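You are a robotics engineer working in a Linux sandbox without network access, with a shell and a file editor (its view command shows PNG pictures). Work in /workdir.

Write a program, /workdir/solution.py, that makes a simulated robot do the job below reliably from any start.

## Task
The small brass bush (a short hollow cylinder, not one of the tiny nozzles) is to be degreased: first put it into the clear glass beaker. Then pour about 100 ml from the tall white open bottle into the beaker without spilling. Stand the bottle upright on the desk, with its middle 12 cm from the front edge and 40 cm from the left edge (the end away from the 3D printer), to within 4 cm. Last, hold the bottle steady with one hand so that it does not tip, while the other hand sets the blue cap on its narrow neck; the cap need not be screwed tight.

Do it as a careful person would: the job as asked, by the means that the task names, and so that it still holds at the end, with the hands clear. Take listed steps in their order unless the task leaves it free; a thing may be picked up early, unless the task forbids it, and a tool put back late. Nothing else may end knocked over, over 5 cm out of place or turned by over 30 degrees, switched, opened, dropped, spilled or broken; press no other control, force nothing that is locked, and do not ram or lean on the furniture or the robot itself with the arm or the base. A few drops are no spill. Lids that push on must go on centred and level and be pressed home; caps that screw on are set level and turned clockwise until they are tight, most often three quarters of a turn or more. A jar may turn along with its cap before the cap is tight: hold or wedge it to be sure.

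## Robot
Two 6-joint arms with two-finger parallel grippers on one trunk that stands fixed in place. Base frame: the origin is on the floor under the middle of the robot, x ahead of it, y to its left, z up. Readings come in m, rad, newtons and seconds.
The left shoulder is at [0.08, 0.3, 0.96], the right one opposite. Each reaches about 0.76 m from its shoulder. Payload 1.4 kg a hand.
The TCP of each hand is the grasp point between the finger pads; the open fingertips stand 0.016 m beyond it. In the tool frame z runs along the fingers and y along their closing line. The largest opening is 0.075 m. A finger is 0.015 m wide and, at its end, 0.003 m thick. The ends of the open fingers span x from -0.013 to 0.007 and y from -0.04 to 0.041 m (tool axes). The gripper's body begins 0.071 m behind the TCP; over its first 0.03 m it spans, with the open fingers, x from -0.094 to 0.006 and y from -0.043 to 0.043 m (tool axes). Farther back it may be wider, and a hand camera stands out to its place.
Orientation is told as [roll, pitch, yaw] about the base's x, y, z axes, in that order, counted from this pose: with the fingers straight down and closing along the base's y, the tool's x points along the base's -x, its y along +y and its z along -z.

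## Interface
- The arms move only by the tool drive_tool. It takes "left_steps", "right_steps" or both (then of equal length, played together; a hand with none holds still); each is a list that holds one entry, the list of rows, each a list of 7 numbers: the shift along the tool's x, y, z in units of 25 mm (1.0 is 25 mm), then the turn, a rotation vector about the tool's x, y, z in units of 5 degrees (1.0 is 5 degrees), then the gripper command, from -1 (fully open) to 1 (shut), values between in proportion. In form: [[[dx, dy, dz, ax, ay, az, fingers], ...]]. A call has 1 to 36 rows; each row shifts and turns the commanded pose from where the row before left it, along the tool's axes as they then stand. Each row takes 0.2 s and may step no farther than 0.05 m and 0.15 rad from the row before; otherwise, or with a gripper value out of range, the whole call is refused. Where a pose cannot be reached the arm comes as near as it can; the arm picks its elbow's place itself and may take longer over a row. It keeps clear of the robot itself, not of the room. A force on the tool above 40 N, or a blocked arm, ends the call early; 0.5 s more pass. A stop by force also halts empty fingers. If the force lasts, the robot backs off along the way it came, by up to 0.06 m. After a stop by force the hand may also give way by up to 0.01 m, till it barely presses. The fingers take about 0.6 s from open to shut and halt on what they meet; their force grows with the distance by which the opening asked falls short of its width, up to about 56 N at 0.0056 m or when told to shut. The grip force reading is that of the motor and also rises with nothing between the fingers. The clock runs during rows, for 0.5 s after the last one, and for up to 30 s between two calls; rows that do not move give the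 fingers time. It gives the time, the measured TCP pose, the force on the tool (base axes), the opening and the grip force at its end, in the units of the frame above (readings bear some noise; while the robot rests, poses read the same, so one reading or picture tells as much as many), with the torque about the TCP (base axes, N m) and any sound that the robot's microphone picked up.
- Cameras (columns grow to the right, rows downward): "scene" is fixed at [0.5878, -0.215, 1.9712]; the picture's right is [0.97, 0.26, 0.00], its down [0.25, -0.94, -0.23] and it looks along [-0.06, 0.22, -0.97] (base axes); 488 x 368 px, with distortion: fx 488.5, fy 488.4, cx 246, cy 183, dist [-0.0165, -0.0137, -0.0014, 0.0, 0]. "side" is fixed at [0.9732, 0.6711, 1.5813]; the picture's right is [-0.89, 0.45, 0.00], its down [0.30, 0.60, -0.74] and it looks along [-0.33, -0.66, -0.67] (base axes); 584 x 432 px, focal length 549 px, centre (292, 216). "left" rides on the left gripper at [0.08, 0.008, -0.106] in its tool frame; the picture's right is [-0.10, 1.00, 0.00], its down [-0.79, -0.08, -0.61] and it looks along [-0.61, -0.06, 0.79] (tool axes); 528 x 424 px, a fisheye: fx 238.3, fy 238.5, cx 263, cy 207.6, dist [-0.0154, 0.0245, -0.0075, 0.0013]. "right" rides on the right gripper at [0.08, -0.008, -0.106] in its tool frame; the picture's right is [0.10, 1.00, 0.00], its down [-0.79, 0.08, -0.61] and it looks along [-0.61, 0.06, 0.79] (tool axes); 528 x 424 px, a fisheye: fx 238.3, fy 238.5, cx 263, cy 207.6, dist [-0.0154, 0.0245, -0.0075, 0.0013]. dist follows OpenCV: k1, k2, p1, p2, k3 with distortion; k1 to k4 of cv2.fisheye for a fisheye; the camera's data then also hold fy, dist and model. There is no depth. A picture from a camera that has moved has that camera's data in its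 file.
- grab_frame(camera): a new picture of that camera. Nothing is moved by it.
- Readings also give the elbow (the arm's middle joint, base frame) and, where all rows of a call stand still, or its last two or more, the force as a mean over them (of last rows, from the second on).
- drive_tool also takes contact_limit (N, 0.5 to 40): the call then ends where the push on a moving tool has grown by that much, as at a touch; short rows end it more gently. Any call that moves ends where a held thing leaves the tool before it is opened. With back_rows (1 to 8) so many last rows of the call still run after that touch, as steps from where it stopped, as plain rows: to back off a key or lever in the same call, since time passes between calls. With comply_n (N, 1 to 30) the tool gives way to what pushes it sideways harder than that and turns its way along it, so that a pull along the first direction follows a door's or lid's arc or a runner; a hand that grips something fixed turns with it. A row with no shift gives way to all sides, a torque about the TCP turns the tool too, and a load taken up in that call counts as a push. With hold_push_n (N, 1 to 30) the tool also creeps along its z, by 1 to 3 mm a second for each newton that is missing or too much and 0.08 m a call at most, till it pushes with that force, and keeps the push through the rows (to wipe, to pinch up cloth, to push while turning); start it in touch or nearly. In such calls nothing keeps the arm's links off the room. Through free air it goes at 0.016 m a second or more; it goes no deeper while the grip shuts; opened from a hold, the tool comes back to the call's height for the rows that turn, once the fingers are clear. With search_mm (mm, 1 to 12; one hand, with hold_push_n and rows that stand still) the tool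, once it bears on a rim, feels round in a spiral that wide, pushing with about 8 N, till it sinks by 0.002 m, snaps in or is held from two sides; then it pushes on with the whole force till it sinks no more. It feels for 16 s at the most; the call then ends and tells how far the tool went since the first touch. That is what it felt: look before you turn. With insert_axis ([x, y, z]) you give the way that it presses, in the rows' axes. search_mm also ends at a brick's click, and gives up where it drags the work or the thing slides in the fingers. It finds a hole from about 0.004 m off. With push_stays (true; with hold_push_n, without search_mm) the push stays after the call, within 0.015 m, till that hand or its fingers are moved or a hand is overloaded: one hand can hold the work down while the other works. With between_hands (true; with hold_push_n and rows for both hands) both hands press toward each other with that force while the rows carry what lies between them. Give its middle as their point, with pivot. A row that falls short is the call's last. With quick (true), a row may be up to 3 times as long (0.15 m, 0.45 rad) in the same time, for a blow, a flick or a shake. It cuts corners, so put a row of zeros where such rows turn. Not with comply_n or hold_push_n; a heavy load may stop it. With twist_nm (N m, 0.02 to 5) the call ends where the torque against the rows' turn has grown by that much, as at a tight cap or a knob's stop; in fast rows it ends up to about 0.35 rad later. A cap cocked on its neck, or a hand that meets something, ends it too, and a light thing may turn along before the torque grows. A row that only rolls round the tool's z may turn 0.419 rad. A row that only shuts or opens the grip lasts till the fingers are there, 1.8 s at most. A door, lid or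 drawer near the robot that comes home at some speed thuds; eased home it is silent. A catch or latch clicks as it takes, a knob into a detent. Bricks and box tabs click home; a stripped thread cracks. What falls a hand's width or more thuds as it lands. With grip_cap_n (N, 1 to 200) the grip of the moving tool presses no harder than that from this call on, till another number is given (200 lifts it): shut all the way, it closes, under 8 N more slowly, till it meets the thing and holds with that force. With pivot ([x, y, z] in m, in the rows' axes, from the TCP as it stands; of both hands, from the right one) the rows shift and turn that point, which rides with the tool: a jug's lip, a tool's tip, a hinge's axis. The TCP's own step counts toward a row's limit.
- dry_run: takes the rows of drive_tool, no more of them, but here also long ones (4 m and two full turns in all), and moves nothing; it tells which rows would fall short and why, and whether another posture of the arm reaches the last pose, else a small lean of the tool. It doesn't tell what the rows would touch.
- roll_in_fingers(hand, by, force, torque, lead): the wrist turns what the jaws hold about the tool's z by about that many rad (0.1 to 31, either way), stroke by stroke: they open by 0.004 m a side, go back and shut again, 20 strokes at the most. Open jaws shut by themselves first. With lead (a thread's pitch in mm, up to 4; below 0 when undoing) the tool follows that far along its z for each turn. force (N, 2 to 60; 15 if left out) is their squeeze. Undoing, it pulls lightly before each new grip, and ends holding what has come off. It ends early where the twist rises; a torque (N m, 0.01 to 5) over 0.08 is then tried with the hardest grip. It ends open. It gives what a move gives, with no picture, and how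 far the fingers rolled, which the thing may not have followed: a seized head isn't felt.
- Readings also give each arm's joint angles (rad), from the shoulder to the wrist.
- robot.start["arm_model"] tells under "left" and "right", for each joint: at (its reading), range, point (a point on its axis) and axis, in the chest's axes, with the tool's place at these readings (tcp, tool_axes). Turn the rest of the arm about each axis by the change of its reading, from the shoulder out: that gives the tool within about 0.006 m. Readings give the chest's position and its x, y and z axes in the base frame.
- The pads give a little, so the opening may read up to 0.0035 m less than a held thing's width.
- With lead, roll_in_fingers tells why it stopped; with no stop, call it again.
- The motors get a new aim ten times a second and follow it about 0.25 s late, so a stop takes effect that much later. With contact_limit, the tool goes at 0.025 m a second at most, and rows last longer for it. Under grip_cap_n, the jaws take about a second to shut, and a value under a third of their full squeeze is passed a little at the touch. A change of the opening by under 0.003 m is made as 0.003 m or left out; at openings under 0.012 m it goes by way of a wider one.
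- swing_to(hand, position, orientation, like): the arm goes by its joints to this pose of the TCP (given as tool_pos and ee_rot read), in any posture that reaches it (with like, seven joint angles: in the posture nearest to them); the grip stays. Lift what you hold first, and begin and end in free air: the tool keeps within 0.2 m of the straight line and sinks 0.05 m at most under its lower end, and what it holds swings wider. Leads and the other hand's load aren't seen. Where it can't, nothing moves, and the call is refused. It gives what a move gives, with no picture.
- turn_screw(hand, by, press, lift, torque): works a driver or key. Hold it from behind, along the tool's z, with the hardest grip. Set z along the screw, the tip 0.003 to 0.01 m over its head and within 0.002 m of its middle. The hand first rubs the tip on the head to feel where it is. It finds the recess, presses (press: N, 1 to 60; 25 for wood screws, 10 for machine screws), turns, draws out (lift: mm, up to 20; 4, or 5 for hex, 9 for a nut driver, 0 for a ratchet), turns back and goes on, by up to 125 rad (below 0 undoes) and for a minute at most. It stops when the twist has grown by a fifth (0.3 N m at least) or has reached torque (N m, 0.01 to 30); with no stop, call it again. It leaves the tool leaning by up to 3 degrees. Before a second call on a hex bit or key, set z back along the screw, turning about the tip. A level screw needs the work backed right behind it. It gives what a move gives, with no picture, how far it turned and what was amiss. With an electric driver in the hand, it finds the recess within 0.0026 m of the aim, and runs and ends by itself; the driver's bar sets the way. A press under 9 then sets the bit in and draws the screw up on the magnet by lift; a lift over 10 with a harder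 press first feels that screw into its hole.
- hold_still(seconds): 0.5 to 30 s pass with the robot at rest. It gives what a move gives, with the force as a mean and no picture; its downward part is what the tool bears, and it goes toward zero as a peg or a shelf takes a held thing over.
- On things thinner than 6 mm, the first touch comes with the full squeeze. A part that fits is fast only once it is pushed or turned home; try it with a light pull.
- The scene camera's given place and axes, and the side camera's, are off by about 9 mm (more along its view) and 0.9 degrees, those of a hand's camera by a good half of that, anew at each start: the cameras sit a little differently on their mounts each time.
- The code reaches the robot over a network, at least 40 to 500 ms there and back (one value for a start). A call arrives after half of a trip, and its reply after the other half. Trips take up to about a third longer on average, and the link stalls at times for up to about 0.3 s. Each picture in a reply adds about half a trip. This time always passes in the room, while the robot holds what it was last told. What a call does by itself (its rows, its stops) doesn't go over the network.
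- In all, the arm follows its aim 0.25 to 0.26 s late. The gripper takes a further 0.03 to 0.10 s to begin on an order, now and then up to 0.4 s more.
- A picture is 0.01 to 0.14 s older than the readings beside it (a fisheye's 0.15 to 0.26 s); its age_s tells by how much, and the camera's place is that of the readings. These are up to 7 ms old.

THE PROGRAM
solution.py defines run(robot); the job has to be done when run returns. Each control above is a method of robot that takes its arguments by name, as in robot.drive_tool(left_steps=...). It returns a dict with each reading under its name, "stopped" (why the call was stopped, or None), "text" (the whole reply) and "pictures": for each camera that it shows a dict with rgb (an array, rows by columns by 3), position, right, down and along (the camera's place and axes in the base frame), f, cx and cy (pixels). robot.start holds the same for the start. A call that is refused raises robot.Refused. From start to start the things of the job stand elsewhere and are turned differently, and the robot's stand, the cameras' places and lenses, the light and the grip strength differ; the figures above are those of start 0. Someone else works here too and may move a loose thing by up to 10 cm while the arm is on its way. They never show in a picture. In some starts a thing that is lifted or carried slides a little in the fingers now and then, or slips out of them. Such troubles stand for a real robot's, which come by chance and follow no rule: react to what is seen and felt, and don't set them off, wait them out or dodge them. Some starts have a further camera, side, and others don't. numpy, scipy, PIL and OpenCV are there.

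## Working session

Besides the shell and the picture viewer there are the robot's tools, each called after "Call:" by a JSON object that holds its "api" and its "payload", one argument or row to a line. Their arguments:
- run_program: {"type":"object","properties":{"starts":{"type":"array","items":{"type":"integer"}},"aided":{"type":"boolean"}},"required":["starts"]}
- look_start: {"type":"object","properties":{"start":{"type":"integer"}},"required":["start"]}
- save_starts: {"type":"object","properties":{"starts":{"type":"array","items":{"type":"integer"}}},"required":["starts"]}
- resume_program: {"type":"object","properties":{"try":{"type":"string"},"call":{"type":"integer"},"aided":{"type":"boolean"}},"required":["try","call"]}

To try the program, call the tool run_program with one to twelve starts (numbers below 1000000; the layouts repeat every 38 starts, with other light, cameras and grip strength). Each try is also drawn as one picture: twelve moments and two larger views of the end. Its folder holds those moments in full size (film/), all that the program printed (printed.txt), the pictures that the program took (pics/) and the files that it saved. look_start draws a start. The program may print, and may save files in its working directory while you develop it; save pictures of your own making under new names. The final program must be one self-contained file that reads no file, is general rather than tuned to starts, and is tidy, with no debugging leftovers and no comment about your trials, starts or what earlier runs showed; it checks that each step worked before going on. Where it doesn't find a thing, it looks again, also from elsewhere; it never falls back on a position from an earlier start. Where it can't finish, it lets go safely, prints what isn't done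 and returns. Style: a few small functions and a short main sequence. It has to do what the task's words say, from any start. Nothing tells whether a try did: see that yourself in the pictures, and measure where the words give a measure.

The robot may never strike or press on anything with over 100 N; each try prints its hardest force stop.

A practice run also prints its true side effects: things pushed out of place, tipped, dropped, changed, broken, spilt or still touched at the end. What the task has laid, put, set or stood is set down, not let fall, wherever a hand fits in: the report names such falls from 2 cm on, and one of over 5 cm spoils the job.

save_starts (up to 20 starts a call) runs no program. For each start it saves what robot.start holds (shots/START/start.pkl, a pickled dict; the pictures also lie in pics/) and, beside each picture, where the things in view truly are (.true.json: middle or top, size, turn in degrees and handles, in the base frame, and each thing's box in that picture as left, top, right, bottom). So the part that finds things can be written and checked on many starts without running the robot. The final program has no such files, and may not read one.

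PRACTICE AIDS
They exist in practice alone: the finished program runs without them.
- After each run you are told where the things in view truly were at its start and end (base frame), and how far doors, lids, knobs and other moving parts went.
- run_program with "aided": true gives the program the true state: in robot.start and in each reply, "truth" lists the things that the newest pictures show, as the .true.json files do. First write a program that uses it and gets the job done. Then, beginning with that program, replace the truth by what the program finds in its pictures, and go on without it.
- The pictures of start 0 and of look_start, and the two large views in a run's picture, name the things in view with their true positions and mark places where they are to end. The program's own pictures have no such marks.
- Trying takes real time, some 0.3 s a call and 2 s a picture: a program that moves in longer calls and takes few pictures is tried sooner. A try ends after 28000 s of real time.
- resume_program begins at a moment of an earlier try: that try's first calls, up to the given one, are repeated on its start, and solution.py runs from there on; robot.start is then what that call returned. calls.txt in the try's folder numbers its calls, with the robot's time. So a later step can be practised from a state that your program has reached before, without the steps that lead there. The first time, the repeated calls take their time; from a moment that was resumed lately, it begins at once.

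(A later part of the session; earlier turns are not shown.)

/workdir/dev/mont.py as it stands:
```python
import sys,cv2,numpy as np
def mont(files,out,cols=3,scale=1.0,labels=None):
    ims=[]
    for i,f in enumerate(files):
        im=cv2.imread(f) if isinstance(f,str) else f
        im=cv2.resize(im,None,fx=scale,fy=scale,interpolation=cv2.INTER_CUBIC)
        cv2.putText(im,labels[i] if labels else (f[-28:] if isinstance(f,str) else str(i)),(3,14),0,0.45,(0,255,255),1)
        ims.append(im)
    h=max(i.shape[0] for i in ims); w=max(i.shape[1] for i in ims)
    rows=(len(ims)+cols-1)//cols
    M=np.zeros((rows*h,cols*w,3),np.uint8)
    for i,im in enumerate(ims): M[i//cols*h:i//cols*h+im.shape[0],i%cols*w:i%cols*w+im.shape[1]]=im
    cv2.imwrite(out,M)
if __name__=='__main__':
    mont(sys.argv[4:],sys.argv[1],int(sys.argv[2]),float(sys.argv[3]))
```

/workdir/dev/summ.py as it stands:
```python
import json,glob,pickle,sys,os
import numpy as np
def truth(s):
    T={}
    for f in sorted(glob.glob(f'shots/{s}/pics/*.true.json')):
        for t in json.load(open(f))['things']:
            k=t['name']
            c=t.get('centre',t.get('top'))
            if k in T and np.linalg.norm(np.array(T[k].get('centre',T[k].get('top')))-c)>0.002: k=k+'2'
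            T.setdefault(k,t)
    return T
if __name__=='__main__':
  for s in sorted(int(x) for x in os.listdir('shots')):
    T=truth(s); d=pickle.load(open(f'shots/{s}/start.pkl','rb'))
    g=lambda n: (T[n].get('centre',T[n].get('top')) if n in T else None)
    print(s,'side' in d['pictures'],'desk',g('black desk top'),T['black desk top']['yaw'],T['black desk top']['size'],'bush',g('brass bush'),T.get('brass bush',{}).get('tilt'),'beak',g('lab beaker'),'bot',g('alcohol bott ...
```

Call:
{"api": "run_program", "payload": {
  "starts": [358571,495473,17632,692772,236667,763840,403288,993325,489169,336963,876892,670085],
  "aided": false
}}

```text
start 358571: the program ran to its end; ended at 508 s after 307 calls; force stops 0; side effects: none; picture: runs/029_start358571/film.png
truly, at the start (base frame, m): brass bush middle [0.725, 0.19, 0.758], turned 151.0 degrees; lab beaker middle [0.565, 0.106, 0.797], turned 13.0 degrees; alcohol bottle middle [0.46, -0.147, 0.827], turned -30.0 degrees; black desk top top [0.7, -0.08, 0.75], turned -90.0 degrees; alcohol bottle cap middle [0.528, -0.02, 0.758], turned -90.0 degrees; sticky note middle [0.462, -0.284, 0.754], its own corners [[0.421, -0.25, 0.753], [0.427, -0.325, 0.753], [0.502, -0.319, 0.754], [0.496, -0.244, 0.754]], 100% lying open; sticky note pad middle [0.461, -0.285, 0.751], turned -85.0 degrees; rubber grommet middle [0.53, 0.423, 0.753], turned 0.0 degrees; pennant key tag middle [0.558, 0.208, 0.753], turned -137.0 degrees; spray button middle [0.628, -0.39, 0.858], slid to -0.0 (shut 0.0, open 0.004); spray cap middle [0.456, -0.528, 0.764], turned -90.0 degrees; spray bottle middle [0.628, -0.39, 0.798], turned -142.0 degrees; pencil middle [0.627, -0.324, 0.754], turned -108.0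 degrees; printed test tower middle [0.686, -0.338, 0.871], turned -82.0 degrees; pennant key tag middle [0.65, 0.187, 0.753], turned -142.0 degrees; nozzle packet middle [0.668, -0.152, 0.757], turned -140.0 degrees
truly, at the end (base frame, m): brass bush middle [0.587, 0.109, 0.762], turned 27.0 degrees; lab beaker middle [0.565, 0.106, 0.797], turned 13.0 degrees; alcohol bottle middle [0.521, -0.104, 0.827], turned -27.0 degrees; black desk top top [0.7, -0.08, 0.75], turned -90.0 degrees; alcohol bottle cap middle [0.521, -0.104, 0.903], turned -32.0 degrees; sticky note middle [0.462, -0.284, 0.754], its own corners [[0.421, -0.25, 0.753], [0.427, -0.325, 0.753], [0.502, -0.319, 0.754], [0.496, -0.244, 0.754]], 100% lying open; sticky note pad middle [0.461, -0.285, 0.751], turned -85.0 degrees; spray cap middle [0.456, -0.528, 0.764], turned -90.0 degrees; rubber grommet middle [0.53, 0.423, 0.753], turned 0.0 degrees; spray button middle [0.628, -0.39, 0.858], slid to -0.0 (shut 0.0, open 0.004); pennant key tag middle [0.558, 0.208, 0.753], turned -137.0 degrees; spray bottle middle [0.628, -0.39, 0.798], turned -142.0 degrees; print head lead middle [0.666, -0.509, 1.046]; printed test tower middle [0.686, -0.338, 0.871], turned -82.0 degrees; pencil middle [0.627, -0.324, 0.754], turned -108.0 degrees
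truly, parts that move: spray button slides from 0 (shut) to 4 (open) mm: -0 at the start, -0 to -0 on the way, -0 at the end; head end stop slides from 0 (shut) to 2 (open) mm: -0 at the start, -0 to -0 on the way, -0 at the end; gantry end stop slides from 0 (shut) to 2 (open) mm: -0 at the start, -0 to -0 on the way, -0 at the end; print head slides from 0 (shut) to 170 (open) mm: 0 at the start, 0 to 0 on the way, 0 at the end; right box flap turns from 0 (shut) to 255 (open) degrees: 246 at the start, 246 to 246 on the way, 246 at the end; taped box flap turns from 0 (shut) to 255 (open) degrees: 238 at the start, 238 to 238 on the way, 238 at the end; printer power switch turns from -12 (shut) to 12 (open) degrees: -12 at the start, -12 to -12 on the way, -12 at the end
Poured about 99 ml.
The job is done.

start 495473: the program ran to its end; ended at 502 s after 319 calls; force stops 0; side effects: none; picture: runs/029_start495473/film.png
truly, at the start (base frame, m): brass bush middle [0.617, 0.058, 0.758], turned 170.0 degrees; lab beaker middle [0.523, 0.007, 0.797], turned -109.0 degrees; alcohol bottle middle [0.419, -0.159, 0.827], turned 172.0 degrees; black desk top top [0.65, -0.08, 0.75], turned -90.0 degrees; alcohol bottle cap middle [0.42, -0.063, 0.758], turned -90.0 degrees; sticky note middle [0.412, -0.284, 0.754], its own corners [[0.371, -0.25, 0.753], [0.377, -0.325, 0.753], [0.452, -0.319, 0.754], [0.446, -0.244, 0.754]], 100% lying open; sticky note pad middle [0.411, -0.285, 0.751], turned -85.0 degrees; pennant key tag middle [0.508, 0.208, 0.753], turned -137.0 degrees; rubber grommet middle [0.48, 0.423, 0.753], turned 0.0 degrees; spray button middle [0.578, -0.39, 0.858], slid to -0.0 (shut 0.0, open 0.004); spray bottle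 middle [0.578, -0.39, 0.798], turned -142.0 degrees; pencil middle [0.577, -0.324, 0.754], turned -108.0 degrees; printed test tower middle [0.636, -0.338, 0.871], turned -82.0 degrees; spray cap middle [0.406, -0.528, 0.764], turned -90.0 degrees; pennant key tag middle [0.6, 0.187, 0.753], turned -142.0 degrees; nozzle packet middle [0.618, -0.152, 0.757], turned -140.0 degrees
truly, at the end (base frame, m): lab beaker middle [0.522, 0.007, 0.797], turned -110.0 degrees; alcohol bottle middle [0.475, -0.097, 0.827], turned 132.0 degrees; black desk top top [0.65, -0.08, 0.75], turned -90.0 degrees; alcohol bottle cap middle [0.475, -0.097, 0.903], turned -144.0 degrees; sticky note middle [0.412, -0.284, 0.754], its own corners [[0.371, -0.25, 0.753], [0.377, -0.325, 0.753], [0.452, -0.319, 0.754], [0.446, -0.244, 0.754]], 100% lying open; sticky note pad middle [0.411, -0.285, 0.751], turned -85.0 degrees; spray cap middle [0.406, -0.528, 0.764], turned -90.0 degrees; rubber grommet middle [0.48, 0.423, 0.753], turned 0.0 degrees; spray button middle [0.578, -0.39, 0.858], slid to -0.0 (shut 0.0, open 0.004); pennant key tag middle [0.508, 0.208, 0.753], turned -137.0 degrees; print head lead middle [0.616, -0.509, 1.046]; spray bottle middle [0.578, -0.39, 0.798], turned -142.0 degrees; printed test tower middle [0.636, -0.338, 0.871], turned -82.0 degrees; pencil middle [0.577, -0.324, 0.754], turned -108.0 degrees; print head middle [0.588, -0.578, 0.925], slid to 0.0 (shut 0.0, open 0.17); taped box flap middle [0.523, 0.637, 0.878], turned to 238.0 degrees (shut 0.0, open 255.0)
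truly, parts that move: spray button slides from 0 (shut) to 4 (open) mm: -0 at the start, -0 to -0 on the way, -0 at the end; head end stop slides from 0 (shut) to 2 (open) mm: -0 at the start, -0 to -0 on the way, -0 at the end; gantry end stop slides from 0 (shut) to 2 (open) mm: -0 at the start, -0 to -0 on the way, -0 at the end; print head slides from 0 (shut) to 170 (open) mm: 0 at the start, 0 to 0 on the way, 0 at the end; taped box flap turns from 0 (shut) to 255 (open) degrees: 238 at the start, 238 to 238 on the way, 238 at the end; printer power switch turns from -12 (shut) to 12 (open) degrees: -12 at the start, -12 to -12 on the way, -12 at the end; printer gantry slides from 0 (shut) to 200 (open) mm: -0 at the start, -0 to -0 on the way, -0 at the end
Setback: the brass bush is not reached.
Setback: the brass bush is not where it was.
Poured about 110 ml.
The job is done.

start 17632: the program ran to its end; ended at 405 s after 285 calls; force stops 0; side effects: none; picture: runs/029_start17632/film.png
truly, at the start (base frame, m): brass bush middle [0.754, 0.148, 0.758], turned 34.0 degrees; lab beaker middle [0.525, 0.121, 0.797], turned 68.0 degrees; alcohol bottle middle [0.6, -0.148, 0.827], turned -15.0 degrees; black desk top top [0.75, -0.08, 0.75], turned -90.0 degrees; alcohol bottle cap middle [0.566, -0.02, 0.758], turned -90.0 degrees; sticky note middle [0.512, -0.284, 0.754], its own corners [[0.471, -0.25, 0.753], [0.477, -0.325, 0.753], [0.552, -0.319, 0.754], [0.546, -0.244, 0.754]], 100% lying open; sticky note pad middle [0.511, -0.285, 0.751], turned -85.0 degrees; rubber grommet middle [0.58, 0.423, 0.753], turned 0.0 degrees; pennant key tag middle [0.608, 0.208, 0.753], turned -137.0 degrees; spray cap middle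 [0.506, -0.528, 0.764], turned -90.0 degrees; spray button middle [0.678, -0.39, 0.858], slid to -0.0 (shut 0.0, open 0.004); spray bottle middle [0.678, -0.39, 0.798], turned -142.0 degrees; pencil middle [0.677, -0.324, 0.754], turned -108.0 degrees; printed test tower middle [0.736, -0.338, 0.871], turned -82.0 degrees; pennant key tag middle [0.7, 0.187, 0.753], turned -142.0 degrees; nozzle packet middle [0.718, -0.152, 0.757], turned -140.0 degrees
truly, at the end (base frame, m): brass bush middle [0.505, 0.129, 0.762], turned 74.0 degrees; lab beaker middle [0.525, 0.122, 0.797], turned 68.0 degrees; alcohol bottle middle [0.571, -0.103, 0.827], turned -5.0 degrees; black desk top top [0.75, -0.08, 0.75], turned -90.0 degrees; alcohol bottle cap middle [0.571, -0.103, 0.903], turned -122.0 degrees; sticky note middle [0.512, -0.284, 0.754], its own corners [[0.471, -0.25, 0.753], [0.477, -0.325, 0.753], [0.552, -0.319, 0.754], [0.546, -0.244, 0.754]], 100% lying open; sticky note pad middle [0.511, -0.285, 0.751], turned -85.0 degrees; spray cap middle [0.506, -0.528, 0.764], turned -90.0 degrees; rubber grommet middle [0.58, 0.423, 0.753], turned 0.0 degrees
truly, parts that move: spray button slides from 0 (shut) to 4 (open) mm: -0 at the start, -0 to -0 on the way, -0 at the end; head end stop slides from 0 (shut) to 2 (open) mm: -0 at the start, -0 to -0 on the way, -0 at the end; print head slides from 0 (shut) to 170 (open) mm: 0 at the start, 0 to 0 on the way, 0 at the end; gantry end stop slides from 0 (shut) to 2 (open) mm: -0 at the start, -0 to -0 on the way, -0 at the end; right box flap turns from 0 (shut) to 255 (open) degrees: 246 at the start, 246 to 246 on the way, 246 at the end; printer power switch turns from -12 (shut) to 12 (open) degrees: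 -12 at the start, -12 to -12 on the way, -12 at the end; printer gantry slides from 0 (shut) to 200 (open) mm: -0 at the start, -0 to -0 on the way, -0 at the end
Poured about 109 ml.
The job is done.

start 692772: the program ran to its end; ended at 449 s after 300 calls; force stops 0; side effects: none; picture: runs/029_start692772/film.png
truly, at the start (base frame, m): brass bush middle [0.737, 0.118, 0.758], turned 102.0 degrees; lab beaker middle [0.646, -0.043, 0.797], turned 74.0 degrees; alcohol bottle middle [0.544, -0.253, 0.827], turned 171.0 degrees; black desk top top [0.7, -0.08, 0.75], turned -90.0 degrees; alcohol bottle cap middle [0.557, -0.02, 0.758], turned -90.0 degrees; sticky note middle [0.462, -0.284, 0.754], its own corners [[0.421, -0.25, 0.753], [0.427, -0.325, 0.753], [0.502, -0.319, 0.754], [0.496, -0.244, 0.754]], 100% lying open; sticky note pad middle [0.461, -0.285, 0.751], turned -85.0 degrees; rubber grommet middle [0.53, 0.423, 0.753], turned 0.0 degrees; pennant key tag middle [0.558, 0.208, 0.753], turned -137.0 degrees; spray button middle [0.628, -0.39, 0.858], slid to -0.0 (shut 0.0, open 0.004); spray cap middle [0.456, -0.528, 0.764], turned -90.0 degrees; spray bottle middle [0.628, -0.39, 0.798], turned -142.0 degrees; pencil middle [0.627, -0.324, 0.754], turned -108.0 degrees; printed test tower middle [0.686, -0.338, 0.871], turned -82.0 degrees; pennant key tag middle [0.65, 0.187, 0.753], turned -142.0 degrees; nozzle packet middle [0.668, -0.152, 0.757], turned -140.0 degrees
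truly, at the end (base frame, m): brass bush middle [0.658, -0.047, 0.762], turned 87.0 degrees; lab beaker middle [0.646, -0.043, 0.797], turned 74.0 degrees; alcohol bottle middle [0.522, -0.097, 0.827], turned -139.0 degrees; black desk top top [0.7, -0.08, 0.75], turned -90.0 degrees; alcohol bottle cap middle [0.522, -0.097, 0.903], turned -133.0 degrees; sticky note middle [0.462, -0.284, 0.754], its own corners [[0.421, -0.25, 0.753], [0.427, -0.325, 0.753], [0.502, -0.319, 0.754], [0.496, -0.244, 0.754]], 100% lying open; sticky note pad middle [0.461, -0.285, 0.751], turned -85.0 degrees; spray cap middle [0.456, -0.528, 0.764], turned -90.0 degrees; rubber grommet middle [0.53, 0.423, 0.753], turned 0.0 degrees; spray button middle [0.628, -0.39, 0.858], slid to -0.0 (shut 0.0, open 0.004); pennant key tag middle [0.558, 0.208, 0.753], turned -137.0 degrees; spray bottle middle [0.628, -0.39, 0.798], turned -142.0 degrees; print head lead middle [0.666, -0.509, 1.046]; printed test tower middle [0.686, -0.338, 0.871], turned -82.0 degrees
truly, parts that move: spray button slides from 0 (shut) to 4 (open) mm: -0 at the start, -0 to -0 on the way, -0 at the end; head end stop slides from 0 (shut) to 2 (open) mm: -0 at the start, -0 to -0 on the way, -0 at the end; gantry end stop slides from 0 (shut) to 2 (open) mm: -0 at the start, -0 to -0 on the way, -0 at the end; print head slides from 0 (shut) to 170 (open) mm: 0 at the start, 0 to 0 on the way, 0 at the end; right box flap turns from 0 (shut) to 255 (open) degrees: 246 at the start, 246 to 246 on the way, 246 at the end; printer power switch turns from -12 (shut) to 12 (open) degrees: -12 at the start, -12 to -12 on the way, -12 at the end
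Poured about 101 ml.
The job is done.

start 236667: the program ran to its end; ended at 436 s after 281 calls; force stops 0; side effects: none; picture: runs/029_start236667/film.png
truly, at the start (base frame, m): brass bush middle [0.725, 0.19, 0.758], turned 151.0 degrees; lab beaker middle [0.565, 0.106, 0.797], turned 13.0 degrees; alcohol bottle middle [0.46, -0.147, 0.827], turned -30.0 degrees; black desk top top [0.7, -0.08, 0.75], turned -90.0 degrees; alcohol bottle cap middle [0.528, -0.02, 0.758], turned -90.0 degrees; sticky note middle [0.462, -0.284, 0.754], its own corners [[0.421, -0.25, 0.753], [0.427, -0.325, 0.753], [0.502, -0.319, 0.754], [0.496, -0.244, 0.754]], 100% lying open; sticky note pad middle [0.461, -0.285, 0.751], turned -85.0 degrees; rubber grommet middle [0.53, 0.423, 0.753], turned 0.0 degrees; pennant key tag middle [0.558, 0.208, 0.753], turned -137.0 degrees; spray button middle [0.628, -0.39, 0.858], slid to -0.0 (shut 0.0, open 0.004); spray cap middle [0.456, -0.528, 0.764], turned -90.0 degrees; spray bottle middle [0.628, -0.39, 0.798], turned -142.0 degrees; pencil middle [0.627, -0.324, 0.754], turned -108.0 degrees; printed test tower middle [0.686, -0.338, 0.871], turned -82.0 degrees; pennant key tag middle [0.65, 0.187, 0.753], turned -142.0 degrees; nozzle packet middle [0.668, -0.152, 0.757], turned -140.0 degrees
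truly, at the end (base frame, m): brass bush middle [0.558, 0.104, 0.762], turned 162.0 degrees; lab beaker middle [0.565, 0.106, 0.797], turned 13.0 degrees; alcohol bottle middle [0.521, -0.102, 0.827], turned 19.0 degrees; black desk top top [0.7, -0.08, 0.75], turned -90.0 degrees; alcohol bottle cap middle [0.521, -0.102, 0.903], turned -131.0 degrees; sticky note middle [0.462, -0.284, 0.754], its own corners [[0.421, -0.25, 0.753], [0.427, -0.325, 0.753], [0.502, -0.319, 0.754], [0.496, -0.244, 0.754]], 100% lying open; sticky note pad middle [0.461, -0.285, 0.751], turned -85.0 degrees; spray cap middle [0.456, -0.528, 0.764], turned -90.0 degrees; rubber grommet middle [0.53, 0.423, 0.753], turned 0.0 degrees; spray button middle [0.628, -0.39, 0.858], slid to -0.0 (shut 0.0, open 0.004); pennant key tag middle [0.558, 0.208, 0.753], turned -137.0 degrees; spray bottle middle [0.628, -0.39, 0.798], turned -142.0 degrees; print head lead middle [0.666, -0.509, 1.046]; printed test tower middle [0.686, -0.338, 0.871], turned -82.0 degrees
truly, parts that move: spray button slides from 0 (shut) to 4 (open) mm: -0 at the start, -0 to -0 on the way, -0 at the end; head end stop slides from 0 (shut) to 2 (open) mm: -0 at the start, -0 to -0 on the way, -0 at the end; gantry end stop slides from 0 (shut) to 2 (open) mm: -0 at the start, -0 to -0 on the way, -0 at the end; print head slides from 0 (shut) to 170 (open) mm: 0 at the start, 0 to 0 on the way, 0 at the end; right box flap turns from 0 (shut) to 255 (open) degrees: 246 at the start, 246 to 246 on the way, 246 at the end; printer power switch turns from -12 (shut) to 12 (open) degrees: -12 at the start, -12 to -12 on the way, -12 at the end; printer gantry slides from 0 (shut) to 200 (open) mm: -0 at the start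, -0 to -0 on the way, -0 at the end
Poured about 110 ml.
The job is done.

start 763840: the program ran to its end; ended at 492 s after 301 calls; force stops 0; side effects: none; picture: runs/029_start763840/film.png
truly, at the start (base frame, m): brass bush middle [0.701, 0.031, 0.758], turned 16.0 degrees; lab beaker middle [0.435, 0.0, 0.797], turned -8.0 degrees; alcohol bottle middle [0.318, -0.111, 0.827], turned -48.0 degrees; black desk top top [0.55, -0.13, 0.75], turned -90.0 degrees; alcohol bottle cap middle [0.403, -0.07, 0.758], turned -90.0 degrees; rubber grommet middle [0.38, 0.373, 0.753], turned 0.0 degrees; sticky note middle [0.312, -0.334, 0.754], its own corners [[0.271, -0.3, 0.753], [0.277, -0.375, 0.753], [0.352, -0.369, 0.754], [0.346, -0.294, 0.754]], 100% lying open; sticky note pad middle [0.311, -0.335, 0.751], turned -85.0 degrees; spray button middle [0.478, -0.44, 0.858], slid to -0.0 (shut 0.0, open 0.004); printed test tower middle [0.536, -0.388, 0.871], turned -82.0 degrees; pencil middle [0.477, -0.374, 0.754], turned -108.0 degrees; spray bottle middle [0.478, -0.44, 0.798], turned -142.0 degrees; pennant key tag middle [0.408, 0.158, 0.753], turned -137.0 degrees; nozzle packet middle [0.518, -0.202, 0.757], turned -140.0 degrees; pennant key tag middle [0.5, 0.137, 0.753], turned -142.0 degrees; right box flap middle [0.598, 0.423, 0.862], turned to 246.0 degrees (shut 0.0, open 255.0)
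truly, at the end (base frame, m): brass bush middle [0.441, 0.022, 0.762], turned 110.0 degrees; lab beaker middle [0.435, 0.0, 0.797], turned -8.0 degrees; alcohol bottle middle [0.373, -0.148, 0.827], turned -67.0 degrees; black desk top top [0.55, -0.13, 0.75], turned -90.0 degrees; alcohol bottle cap middle [0.373, -0.148, 0.903], turned 120.0 degrees; sticky note middle [0.312, -0.334, 0.754], its own corners [[0.271, -0.3, 0.753], [0.277, -0.375, 0.753], [0.352, -0.369, 0.754], [0.346, -0.294, 0.754]], 100% lying open; sticky note pad middle [0.311, -0.335, 0.751], turned -85.0 degrees; spray button middle [0.478, -0.44, 0.858], slid to -0.0 (shut 0.0, open 0.004); rubber grommet middle [0.38, 0.373, 0.753], turned 0.0 degrees; printed test tower middle [0.536, -0.388, 0.871], turned -82.0 degrees; spray bottle middle [0.478, -0.44, 0.798], turned -142.0 degrees; taped box flap middle [0.423, 0.587, 0.878], turned to 238.0 degrees (shut 0.0, open 255.0); print head lead middle [0.516, -0.559, 1.046]; pencil middle [0.477, -0.374, 0.754], turned -108.0 degrees; pennant key tag middle [0.408, 0.158, 0.753], turned -137.0 degrees; spray cap middle [0.306, -0.578, 0.764], turned -90.0 degrees
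truly, parts that move: spray button slides from 0 (shut) to 4 (open) mm: -0 at the start, -0 to -0 on the way, -0 at the end; right box flap turns from 0 (shut) to 255 (open) degrees: 246 at the start, 246 to 246 on the way, 246 at the end; gantry end stop slides from 0 (shut) to 2 (open) mm: -0 at the start, -0 to -0 on the way, -0 at the end; head end stop slides from 0 (shut) to 2 (open) mm: -0 at the start, -0 to -0 on the way, -0 at the end; taped box flap turns from 0 (shut) to 255 (open) degrees: 238 at the start, 238 to 238 on the way, 238 at the end; print head slides from 0 (shut) to 170 (open) mm: 0 at the start, 0 to 0 on the way, 0 at the end; printer power switch turns from -12 (shut) to 12 (open) degrees: -12 at the start, -12 to -12 on the way, -12 at the end
Poured about 101 ml.
The job is done.

start 403288: the program ran to its end; ended at 420 s after 283 calls; force stops 0; side effects: none; picture: runs/029_start403288/film.png
truly, at the start (base frame, m): brass bush middle [0.737, 0.118, 0.758], turned 102.0 degrees; lab beaker middle [0.646, -0.043, 0.797], turned 74.0 degrees; alcohol bottle middle [0.544, -0.253, 0.827], turned 171.0 degrees; black desk top top [0.7, -0.08, 0.75], turned -90.0 degrees; alcohol bottle cap middle [0.557, -0.02, 0.758], turned -90.0 degrees; sticky note middle [0.462, -0.284, 0.754], its own corners [[0.421, -0.25, 0.753], [0.427, -0.325, 0.753], [0.502, -0.319, 0.754], [0.496, -0.244, 0.754]], 100% lying open; sticky note pad middle [0.461, -0.285, 0.751], turned -85.0 degrees; rubber grommet middle [0.53, 0.423, 0.753], turned 0.0 degrees; pennant key tag middle [0.558, 0.208, 0.753], turned -137.0 degrees; spray button middle [0.628, -0.39, 0.858], slid to -0.0 (shut 0.0, open 0.004); spray cap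 middle [0.456, -0.528, 0.764], turned -90.0 degrees; spray bottle middle [0.628, -0.39, 0.798], turned -142.0 degrees; pencil middle [0.627, -0.324, 0.754], turned -108.0 degrees; printed test tower middle [0.686, -0.338, 0.871], turned -82.0 degrees; pennant key tag middle [0.65, 0.187, 0.753], turned -142.0 degrees; nozzle packet middle [0.668, -0.152, 0.757], turned -140.0 degrees
truly, at the end (base frame, m): brass bush middle [0.65, -0.045, 0.762], turned 85.0 degrees; lab beaker middle [0.646, -0.043, 0.797], turned 74.0 degrees; alcohol bottle middle [0.518, -0.102, 0.827], turned -119.0 degrees; black desk top top [0.7, -0.08, 0.75], turned -90.0 degrees; alcohol bottle cap middle [0.518, -0.102, 0.903], turned -138.0 degrees; sticky note middle [0.462, -0.284, 0.754], its own corners [[0.421, -0.25, 0.753], [0.427, -0.325, 0.753], [0.502, -0.319, 0.754], [0.496, -0.244, 0.754]], 100% lying open; sticky note pad middle [0.461, -0.285, 0.751], turned -85.0 degrees; spray cap middle [0.456, -0.528, 0.764], turned -90.0 degrees; rubber grommet middle [0.53, 0.423, 0.753], turned 0.0 degrees; spray button middle [0.628, -0.39, 0.858], slid to -0.0 (shut 0.0, open 0.004); pennant key tag middle [0.558, 0.208, 0.753], turned -137.0 degrees; spray bottle middle [0.628, -0.39, 0.798], turned -142.0 degrees; print head lead middle [0.666, -0.509, 1.046]; printed test tower middle [0.686, -0.338, 0.871], turned -82.0 degrees
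truly, parts that move: spray button slides from 0 (shut) to 4 (open) mm: -0 at the start, -0 to -0 on the way, -0 at the end; head end stop slides from 0 (shut) to 2 (open) mm: -0 at the start, -0 to -0 on the way, -0 at the end; gantry end stop slides from 0 (shut) to 2 (open) mm: -0 at the start, -0 to -0 on the way, -0 at the end; print head slides from 0 (shut) to 170 (open) mm: 0 at the start, 0 to 0 on the way, 0 at the end; right box flap turns from 0 (shut) to 255 (open) degrees: 246 at the start, 246 to 246 on the way, 246 at the end; printer power switch turns from -12 (shut) to 12 (open) degrees: -12 at the start, -12 to -12 on the way, -12 at the end
Poured about 102 ml.
The job is done.

start 993325: the program ran to its end; ended at 457 s after 292 calls; force stops 0; side effects: none; picture: runs/029_start993325/film.png
truly, at the start (base frame, m): brass bush middle [0.657, -0.061, 0.758], turned -52.0 degrees; lab beaker middle [0.594, 0.023, 0.797], turned 162.0 degrees; alcohol bottle middle [0.548, -0.1, 0.827], turned 50.0 degrees; black desk top top [0.7, -0.08, 0.75], turned -90.0 degrees; alcohol bottle cap middle [0.47, -0.054, 0.758], turned -90.0 degrees; sticky note middle [0.462, -0.284, 0.754], its own corners [[0.421, -0.25, 0.753], [0.427, -0.325, 0.753], [0.502, -0.319, 0.754], [0.496, -0.244, 0.754]], 100% lying open; sticky note pad middle [0.461, -0.285, 0.751], turned -85.0 degrees; rubber grommet middle [0.53, 0.423, 0.753], turned 0.0 degrees; pennant key tag middle [0.558, 0.208, 0.753], turned -137.0 degrees; spray button middle [0.628, -0.39, 0.858], slid to -0.0 (shut 0.0, open 0.004); spray cap middle [0.456, -0.528, 0.764], turned -90.0 degrees; spray bottle middle [0.628, -0.39, 0.798], turned -142.0 degrees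; pencil middle [0.627, -0.324, 0.754], turned -108.0 degrees; printed test tower middle [0.686, -0.338, 0.871], turned -82.0 degrees; pennant key tag middle [0.65, 0.187, 0.753], turned -142.0 degrees; nozzle packet middle [0.668, -0.152, 0.757], turned -140.0 degrees
truly, at the end (base frame, m): brass bush middle [0.601, 0.007, 0.762], turned 169.0 degrees; lab beaker middle [0.593, 0.023, 0.797], turned 162.0 degrees; alcohol bottle middle [0.518, -0.099, 0.827], turned 59.0 degrees; black desk top top [0.7, -0.08, 0.75], turned -90.0 degrees; alcohol bottle cap middle [0.518, -0.099, 0.903], turned -125.0 degrees; sticky note middle [0.462, -0.284, 0.754], its own corners [[0.421, -0.25, 0.753], [0.427, -0.325, 0.753], [0.502, -0.319, 0.754], [0.496, -0.244, 0.754]], 100% lying open; sticky note pad middle [0.461, -0.285, 0.751], turned -85.0 degrees; spray cap middle [0.456, -0.528, 0.764], turned -90.0 degrees; rubber grommet middle [0.53, 0.423, 0.753], turned 0.0 degrees; spray button middle [0.628, -0.39, 0.858], slid to -0.0 (shut 0.0, open 0.004); pennant key tag middle [0.558, 0.208, 0.753], turned -137.0 degrees; spray bottle middle [0.628, -0.39, 0.798], turned -142.0 degrees; print head lead middle [0.666, -0.509, 1.046]
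truly, parts that move: spray button slides from 0 (shut) to 4 (open) mm: -0 at the start, -0 to -0 on the way, -0 at the end; head end stop slides from 0 (shut) to 2 (open) mm: -0 at the start, -0 to -0 on the way, -0 at the end; gantry end stop slides from 0 (shut) to 2 (open) mm: -0 at the start, -0 to -0 on the way, -0 at the end; print head slides from 0 (shut) to 170 (open) mm: 0 at the start, 0 to 0 on the way, 0 at the end; right box flap turns from 0 (shut) to 255 (open) degrees: 246 at the start, 246 to 246 on the way, 246 at the end; printer power switch turns from -12 (shut) to 12 (open) degrees: -12 at the start, -12 to -12 on the way, -12 at the end; printer gantry slides from 0 (shut) to 200 (open) mm: -0 at the start, -0 to -0 on the way, -0 at the end
Poured about 108 ml.
Setback: the bottle is not where it was.
The job is done.

start 489169: the program ran to its end; ended at 511 s after 278 calls; force stops 0; side effects: none; picture: runs/029_start489169/film.png
truly, at the start (base frame, m): brass bush middle [0.74, 0.134, 0.758], turned -19.0 degrees; lab beaker middle [0.632, 0.045, 0.797], turned -15.0 degrees; alcohol bottle middle [0.56, -0.186, 0.827], turned -139.0 degrees; black desk top top [0.7, -0.08, 0.75], turned -90.0 degrees; alcohol bottle cap middle [0.532, -0.02, 0.758], turned -90.0 degrees; sticky note middle [0.462, -0.284, 0.754], its own corners [[0.421, -0.25, 0.753], [0.427, -0.325, 0.753], [0.502, -0.319, 0.754], [0.496, -0.244, 0.754]], 100% lying open; sticky note pad middle [0.461, -0.285, 0.751], turned -85.0 degrees; rubber grommet middle [0.53, 0.423, 0.753], turned 0.0 degrees; pennant key tag middle [0.558, 0.208, 0.753], turned -137.0 degrees; spray button middle [0.628, -0.39, 0.858], slid to -0.0 (shut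 0.0, open 0.004); spray cap middle [0.456, -0.528, 0.764], turned -90.0 degrees; spray bottle middle [0.628, -0.39, 0.798], turned -142.0 degrees; pencil middle [0.627, -0.324, 0.754], turned -108.0 degrees; printed test tower middle [0.686, -0.338, 0.871], turned -82.0 degrees; pennant key tag middle [0.65, 0.187, 0.753], turned -142.0 degrees; nozzle packet middle [0.668, -0.152, 0.757], turned -140.0 degrees
truly, at the end (base frame, m): brass bush middle [0.631, 0.044, 0.762], turned -115.0 degrees; lab beaker middle [0.632, 0.046, 0.797], turned -15.0 degrees; alcohol bottle middle [0.522, -0.096, 0.827], turned -126.0 degrees; black desk top top [0.7, -0.08, 0.75], turned -90.0 degrees; alcohol bottle cap middle [0.522, -0.096, 0.903], turned -133.0 degrees; sticky note middle [0.462, -0.284, 0.754], its own corners [[0.421, -0.25, 0.753], [0.427, -0.325, 0.753], [0.502, -0.319, 0.754], [0.496, -0.244, 0.754]], 100% lying open; sticky note pad middle [0.461, -0.285, 0.751], turned -85.0 degrees; spray cap middle [0.456, -0.528, 0.764], turned -90.0 degrees; rubber grommet middle [0.53, 0.423, 0.753], turned 0.0 degrees; spray button middle [0.628, -0.39, 0.858], slid to -0.0 (shut 0.0, open 0.004); pennant key tag middle [0.558, 0.208, 0.753], turned -137.0 degrees; spray bottle middle [0.628, -0.39, 0.798], turned -142.0 degrees; print head lead middle [0.666, -0.509, 1.046]
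truly, parts that move: spray button slides from 0 (shut) to 4 (open) mm: -0 at the start, -0 to -0 on the way, -0 at the end; head end stop slides from 0 (shut) to 2 (open) mm: -0 at the start, -0 to -0 on the way, -0 at the end; gantry end stop slides from 0 (shut) to 2 (open) mm: -0 at the start, -0 to -0 on the way, -0 at the end; print head slides from 0 (shut) to 170 (open) mm: 0 at the start, 0 to 0 on the way, 0 at the end; right box flap turns from 0 (shut) to 255 (open) degrees: 246 at the start, 246 to 246 on the way, 246 at the end; printer power switch turns from -12 (shut) to 12 (open) degrees: -12 at the start, -12 to -12 on the way, -12 at the end; printer gantry slides from 0 (shut) to 200 (open) mm: -0 at the start, -0 to -0 on the way, -0 at the end
Poured about 102 ml.
The job is done.

start 336963: the program ran to its end; ended at 499 s after 272 calls; force stops 0; side effects: none; picture: runs/029_start336963/film.png
truly, at the start (base frame, m): brass bush middle [0.768, 0.221, 0.758], turned 52.0 degrees; lab beaker middle [0.55, 0.172, 0.797], turned -43.0 degrees; alcohol bottle middle [0.332, 0.08, 0.827], turned 62.0 degrees; black desk top top [0.6, 0.02, 0.75], turned -90.0 degrees; alcohol bottle cap middle [0.445, 0.08, 0.758], turned -90.0 degrees; spray button middle [0.528, -0.29, 0.858], slid to -0.0 (shut 0.0, open 0.004); pennant key tag middle [0.458, 0.308, 0.753], turned -137.0 degrees; spray bottle middle [0.528, -0.29, 0.798], turned -142.0 degrees; sticky note middle [0.362, -0.184, 0.754], its own corners [[0.321, -0.15, 0.753], [0.327, -0.225, 0.753], [0.402, -0.219, 0.754], [0.396, -0.144, 0.754]], 100% lying open; spray cap middle [0.356, -0.428, 0.764], turned -90.0 degrees; sticky note pad middle [0.361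, -0.185, 0.751], turned -85.0 degrees; printed test tower middle [0.586, -0.238, 0.871], turned -82.0 degrees; pencil middle [0.527, -0.224, 0.754], turned -108.0 degrees; pennant key tag middle [0.55, 0.287, 0.753], turned -142.0 degrees; head end stop middle [0.555, -0.431, 0.942], slid to -0.0 (shut 0.0, open 0.002); gantry end stop middle [0.613, -0.374, 0.886], slid to -0.0 (shut 0.0, open 0.002)
truly, at the end (base frame, m): brass bush middle [0.56, 0.171, 0.762], turned 69.0 degrees; lab beaker middle [0.549, 0.172, 0.797], turned -43.0 degrees; alcohol bottle middle [0.421, -0.004, 0.827], turned 81.0 degrees; black desk top top [0.6, 0.02, 0.75], turned -90.0 degrees; alcohol bottle cap middle [0.421, -0.004, 0.903], turned -30.0 degrees; spray cap middle [0.356, -0.428, 0.764], turned -90.0 degrees; print head lead middle [0.566, -0.409, 1.046]; spray button middle [0.528, -0.29, 0.858], slid to -0.0 (shut 0.0, open 0.004); sticky note middle [0.362, -0.184, 0.754], its own corners [[0.321, -0.15, 0.753], [0.327, -0.225, 0.753], [0.402, -0.219, 0.754], [0.396, -0.144, 0.754]], 100% lying open; print head middle [0.538, -0.478, 0.925], slid to 0.0 (shut 0.0, open 0.17); sticky note pad middle [0.361, -0.185, 0.751], turned -85.0 degrees; pennant key tag middle [0.458, 0.308, 0.753], turned -137.0 degrees; spray bottle middle [0.528, -0.29, 0.798], turned -142.0 degrees; printed test tower middle [0.586, -0.238, 0.871], turned -82.0 degrees; rubber grommet middle [0.43, 0.523, 0.753], turned 0.0 degrees; printer gantry middle [0.59, -0.508, 0.941], slid to -0.0 (shut 0.0, open 0.2)
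truly, parts that move: spray button slides from 0 (shut) to 4 (open) mm: -0 at the start, -0 to -0 on the way, -0 at the end; head end stop slides from 0 (shut) to 2 (open) mm: -0 at the start, -0 to -0 on the way, -0 at the end; gantry end stop slides from 0 (shut) to 2 (open) mm: -0 at the start, -0 to -0 on the way, -0 at the end; print head slides from 0 (shut) to 170 (open) mm: 0 at the start, 0 to 0 on the way, 0 at the end; printer gantry slides from 0 (shut) to 200 (open) mm: -0 at the start, -0 to -0 on the way, -0 at the end; right box flap turns from 0 (shut) to 255 (open) degrees: 246 at the start, 246 to 246 on the way, 246 at the end
Poured about 105 ml.
The job is done.

start 876892: the program ran to its end; ended at 460 s after 315 calls; force stops 0; side effects: none; picture: runs/029_start876892/film.png
truly, at the start (base frame, m): brass bush middle [0.703, 0.148, 0.758], turned -42.0 degrees; lab beaker middle [0.547, 0.126, 0.797], turned 79.0 degrees; alcohol bottle middle [0.526, -0.091, 0.827], turned -71.0 degrees; black desk top top [0.7, -0.08, 0.75], turned -90.0 degrees; alcohol bottle cap middle [0.47, 0.037, 0.758], turned -90.0 degrees; sticky note middle [0.462, -0.284, 0.754], its own corners [[0.421, -0.25, 0.753], [0.427, -0.325, 0.753], [0.502, -0.319, 0.754], [0.496, -0.244, 0.754]], 100% lying open; sticky note pad middle [0.461, -0.285, 0.751], turned -85.0 degrees; rubber grommet middle [0.53, 0.423, 0.753], turned 0.0 degrees; pennant key tag middle [0.558, 0.208, 0.753], turned -137.0 degrees; spray button middle [0.628, -0.39, 0.858], slid to -0.0 (shut 0.0, open 0.004); spray bottle middle [0.628, -0.39, 0.798], turned -142.0 degrees; spray cap middle [0.456, -0.528, 0.764], turned -90.0 degrees; pencil middle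 [0.627, -0.324, 0.754], turned -108.0 degrees; printed test tower middle [0.686, -0.338, 0.871], turned -82.0 degrees; pennant key tag middle [0.65, 0.187, 0.753], turned -142.0 degrees; nozzle packet middle [0.668, -0.152, 0.757], turned -140.0 degrees
truly, at the end (base frame, m): brass bush middle [0.55, 0.136, 0.762], turned -95.0 degrees; lab beaker middle [0.546, 0.126, 0.797], turned 79.0 degrees; alcohol bottle middle [0.522, -0.102, 0.827], turned -54.0 degrees; black desk top top [0.7, -0.08, 0.75], turned -90.0 degrees; alcohol bottle cap middle [0.522, -0.102, 0.903], turned -128.0 degrees; sticky note middle [0.462, -0.284, 0.754], its own corners [[0.421, -0.25, 0.753], [0.427, -0.325, 0.753], [0.502, -0.319, 0.754], [0.496, -0.244, 0.754]], 100% lying open; sticky note pad middle [0.461, -0.285, 0.751], turned -85.0 degrees; spray cap middle [0.456, -0.528, 0.764], turned -90.0 degrees; rubber grommet middle [0.53, 0.423, 0.753], turned 0.0 degrees; spray button middle [0.628, -0.39, 0.858], slid to -0.0 (shut 0.0, open 0.004); pennant key tag middle [0.558, 0.208, 0.753], turned -137.0 degrees; spray bottle middle [0.628, -0.39, 0.798], turned -142.0 degrees; print head lead middle [0.666, -0.509, 1.046]; printed test tower middle [0.686, -0.338, 0.871], turned -82.0 degrees
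truly, parts that move: spray button slides from 0 (shut) to 4 (open) mm: -0 at the start, -0 to -0 on the way, -0 at the end; head end stop slides from 0 (shut) to 2 (open) mm: -0 at the start, -0 to -0 on the way, -0 at the end; print head slides from 0 (shut) to 170 (open) mm: 0 at the start, 0 to 0 on the way, 0 at the end; right box flap turns from 0 (shut) to 255 (open) degrees: 246 at the start, 246 to 246 on the way, 246 at the end; gantry end stop slides from 0 (shut) to 2 (open) mm: -0 at the start, -0 to -0 on the way, -0 at the end; printer power switch turns from -12 (shut) to 12 (open) degrees: -12 at the start, -12 to -12 on the way, -12 at the end; print bed slides from 0 (shut) to 120 (open) mm: 0 at the start, 0 to 0 on the way, 0 at the end
Setback: the brass bush is not reached.
Setback: the brass bush is not where it was.
Poured about 98 ml.
The job is done.

start 670085: the program ran to its end; ended at 516 s after 278 calls; force stops 0; side effects: none; picture: runs/029_start670085/film.png
truly, at the start (base frame, m): brass bush middle [0.657, 0.011, 0.758], turned 93.0 degrees; lab beaker middle [0.457, 0.02, 0.797], turned -155.0 degrees; alcohol bottle middle [0.461, -0.231, 0.827], turned 42.0 degrees; black desk top top [0.7, -0.13, 0.75], turned -90.0 degrees; alcohol bottle cap middle [0.47, -0.115, 0.758], turned -90.0 degrees; sticky note middle [0.462, -0.334, 0.754], its own corners [[0.421, -0.3, 0.753], [0.427, -0.375, 0.753], [0.502, -0.369, 0.754], [0.496, -0.294, 0.754]], 100% lying open; sticky note pad middle [0.461, -0.335, 0.751], turned -85.0 degrees; rubber grommet middle [0.53, 0.373, 0.753], turned 0.0 degrees; pennant key tag middle [0.558, 0.158, 0.753], turned -137.0 degrees; spray button middle [0.628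, -0.44, 0.858], slid to -0.0 (shut 0.0, open 0.004); pencil middle [0.627, -0.374, 0.754], turned -108.0 degrees; spray bottle middle [0.628, -0.44, 0.798], turned -142.0 degrees; printed test tower middle [0.686, -0.388, 0.871], turned -82.0 degrees; spray cap middle [0.456, -0.578, 0.764], turned -90.0 degrees; nozzle packet middle [0.668, -0.202, 0.757], turned -140.0 degrees; pennant key tag middle [0.65, 0.137, 0.753], turned -142.0 degrees
truly, at the end (base frame, m): brass bush middle [0.469, 0.023, 0.762], turned 131.0 degrees; lab beaker middle [0.456, 0.02, 0.797], turned -155.0 degrees; alcohol bottle middle [0.524, -0.148, 0.827], turned 92.0 degrees; black desk top top [0.7, -0.13, 0.75], turned -90.0 degrees; alcohol bottle cap middle [0.524, -0.148, 0.903], turned -115.0 degrees; sticky note middle [0.462, -0.334, 0.754], its own corners [[0.421, -0.3, 0.753], [0.427, -0.375, 0.753], [0.502, -0.369, 0.754], [0.496, -0.294, 0.754]], 100% lying open; sticky note pad middle [0.461, -0.335, 0.751], turned -85.0 degrees; rubber grommet middle [0.53, 0.373, 0.753], turned 0.0 degrees; spray cap middle [0.456, -0.578, 0.764], turned -90.0 degrees; spray button middle [0.628, -0.44, 0.858], slid to -0.0 (shut 0.0, open 0.004); taped box flap middle [0.573, 0.587, 0.878], turned to 238.0 degrees (shut 0.0, open 255.0); pennant key tag middle [0.558, 0.158, 0.753], turned -137.0 degrees; spray bottle middle [0.628, -0.44, 0.798], turned -142.0 degrees
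truly, parts that move: spray button slides from 0 (shut) to 4 (open) mm: -0 at the start, -0 to -0 on the way, -0 at the end; head end stop slides from 0 (shut) to 2 (open) mm: -0 at the start, -0 to -0 on the way, -0 at the end; gantry end stop slides from 0 (shut) to 2 (open) mm: -0 at the start, -0 to -0 on the way, -0 at the end; taped box flap turns from 0 (shut) to 255 (open) degrees: 238 at the start, 238 to 238 on the way, 238 at the end; right box flap turns from 0 (shut) to 255 (open) degrees: 246 at the start, 246 to 246 on the way, 246 at the end; print head slides from 0 (shut) to 170 (open) mm: 0 at the start, 0 to 0 on the way, 0 at the end; printer power switch turns from -12 (shut) to 12 (open) degrees: -12 at the start, -12 to -12 on the way, -12 at the end; printer gantry slides from 0 (shut) to 200 (open) mm: -0 at the start, -0 to -0 on the way, -0 at the end
Poured about 107 ml.
The job is done.
```

View /workdir/runs/029_start495473/film.png

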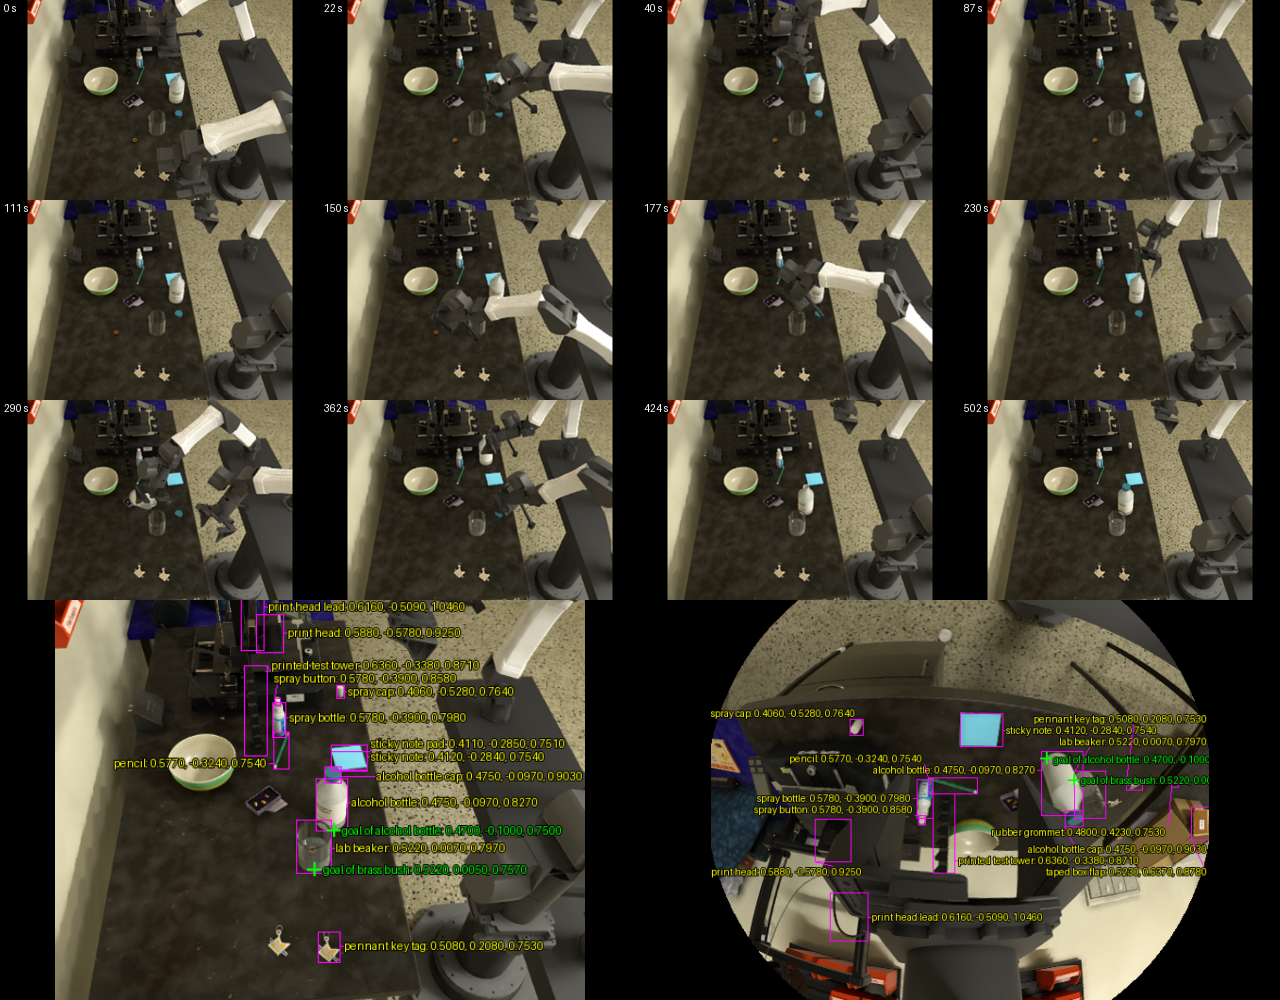

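```bash
cd /workdir; ls runs/029_start495473 runs/029_start495473/film | head -40; ls runs/029_start495473/pics | head -8; ls runs/029_start495473/pics | wc -l; sed -n 1,8p runs/029_start495473/calls.txt | cut -c1-200; cat runs/029_start495473/pics/$(ls runs/029_start495473/pics | grep json | sed -n 30p) | head -c 900; sed -n 1,40p dev/off.py | cut -c1-200
```

```text
runs/029_start495473:
calls.txt
film
film.png
pics
printed.txt
solution.py

runs/029_start495473/film:
00_0s.png
01_22s.png
02_40s.png
03_87s.png
04_111s.png
05_150s.png
06_177s.png
07_230s.png
08_290s.png
09_362s.png
10_424s.png
11_502s.png
000_left.json
000_left.png
000_right.json
000_right.png
000_scene.json
000_scene.png
000_side.json
000_side.png
136
1 2.6 s drive_tool
2 5.2 s drive_tool
3 7.6 s drive_tool
4 8.4 s drive_tool
5 8.4 s grab_frame
6 11.4 s drive_tool
7 12.2 s drive_tool
8 12.2 s grab_frame
{"position": [0.572, -0.1604, 0.9549], "right": [-0.8215, -0.3474, -0.452], "down": [-0.5692, 0.4568, 0.6836], "along": [-0.031, 0.819, -0.5731], "f": 238.3, "cx": 263.0, "cy": 207.6, "fy": 238.5, "dist": [-0.0154, 0.0245, -0.0075, 0.0013], "model": "fisheye", "age_s": 0.256}# offline helpers: load program parts and logs
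import sys,pickle,glob,os,time
os.chdir('/workdir'); sys.path.insert(0,'dev')
_src=''.join(open(f).read() for f in sorted(glob.glob('dev/src/*.py')))
open('v/_all.py','w').write(_src); exec(compile(_src,'v/_all.py','exec'))
DBG=lambda *a,**k:None
from mont import mont
from summ import truth
np.set_printoptions(formatter={'float':lambda x:'%5.1f'%x},linewidth=220)
NAMES={BUSH:'brass bush',BEAKER:'lab beaker',BOTTLE:'alcohol bottle',CAP:'alcohol bottle cap'}
def tfoot(s,th): return np.r_[truth(s%38)[NAMES[th]]['centre'][:2],.75]
def gam(im,g=0.7): return (255*(np.clip(im,0,255)/255.)**g).astype(np.uint8)[...,::-1].copy()
class FakeArm:
    def __init__(s,name,st):
        s.name=name; s.base=np.array([.06,.3 if name=='left' else -.3,.96]); s.errors=np.zeros(18); s.tips=[]
        T=shift(st[name+'_tool_pos'])@turn(Rotation.from_euler('xyz',st[name+'_ee_rot']).as_rotvec())@turn(Y,np.pi)
        s.mount=inv(T)@camera_pose(st['pictures'][name])
def loadviews(run):
    log=pickle.load(open(glob.glob(f'runs/{run}/log.pkl')[0],'rb')); st=log[0][2]
    arms={h:FakeArm(h,st) for h in('left','right')}; V=[]; last=st
    for n,k,r in log:
        if n=='grab_frame': h=k['camera']; V.append(View(arms[h],r['pictures'][h],last[h+'_grip_width']))
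        elif 'left_tool_pos' in r: last=r
    return list(arms.values()),V
def draw(v,items=(),mask=True,z=2):
    im=cv2.resize(gam(v.rgb),None,fx=z,fy=z,interpolation=cv2.INTER_CUBIC)
    if mask:
        c,_=cv2.findContours(np.uint8(v.free>.5),cv2.RETR_LIST,cv2.CHAIN_APPROX_SIMPLE); cv2.polylines(im,[x*z for x in c],True,(255,0,255))
    for th,pose in items:
        for u in silhouette(v,th,pose,8)[1]: cv2.circle(im,np.round((u+.5)*z-.5).astype(int).tolist(),0,(0,0,255))
    return im[::-1,::-1].copy()
def manh(v):
    n,mid,sig=v.lines; R=v.camera[:3,:3]; n=n@R.T; mid=mid@R.T; best=np.zeros(3)
    for step,k in((0.025,6),(0.008,3),(0.002,3)):
        G=best+step*np.stack(grid(*[np.arange(-k,k+1)]*3),-1); Rs=turn(G)[:,:3,:3]
        e=(np.abs(np.einsum('kij,nj->kni',Rs,n))/np.sqrt(1.05-np.einsum('kij,nj->kni',Rs,mid)**2)).min(2)
        sc=(np.exp(-0.5*e**2/(sig**2+(step/2)**2))/sig).sum(1); best=G[sc.argmax()]
    return best
```

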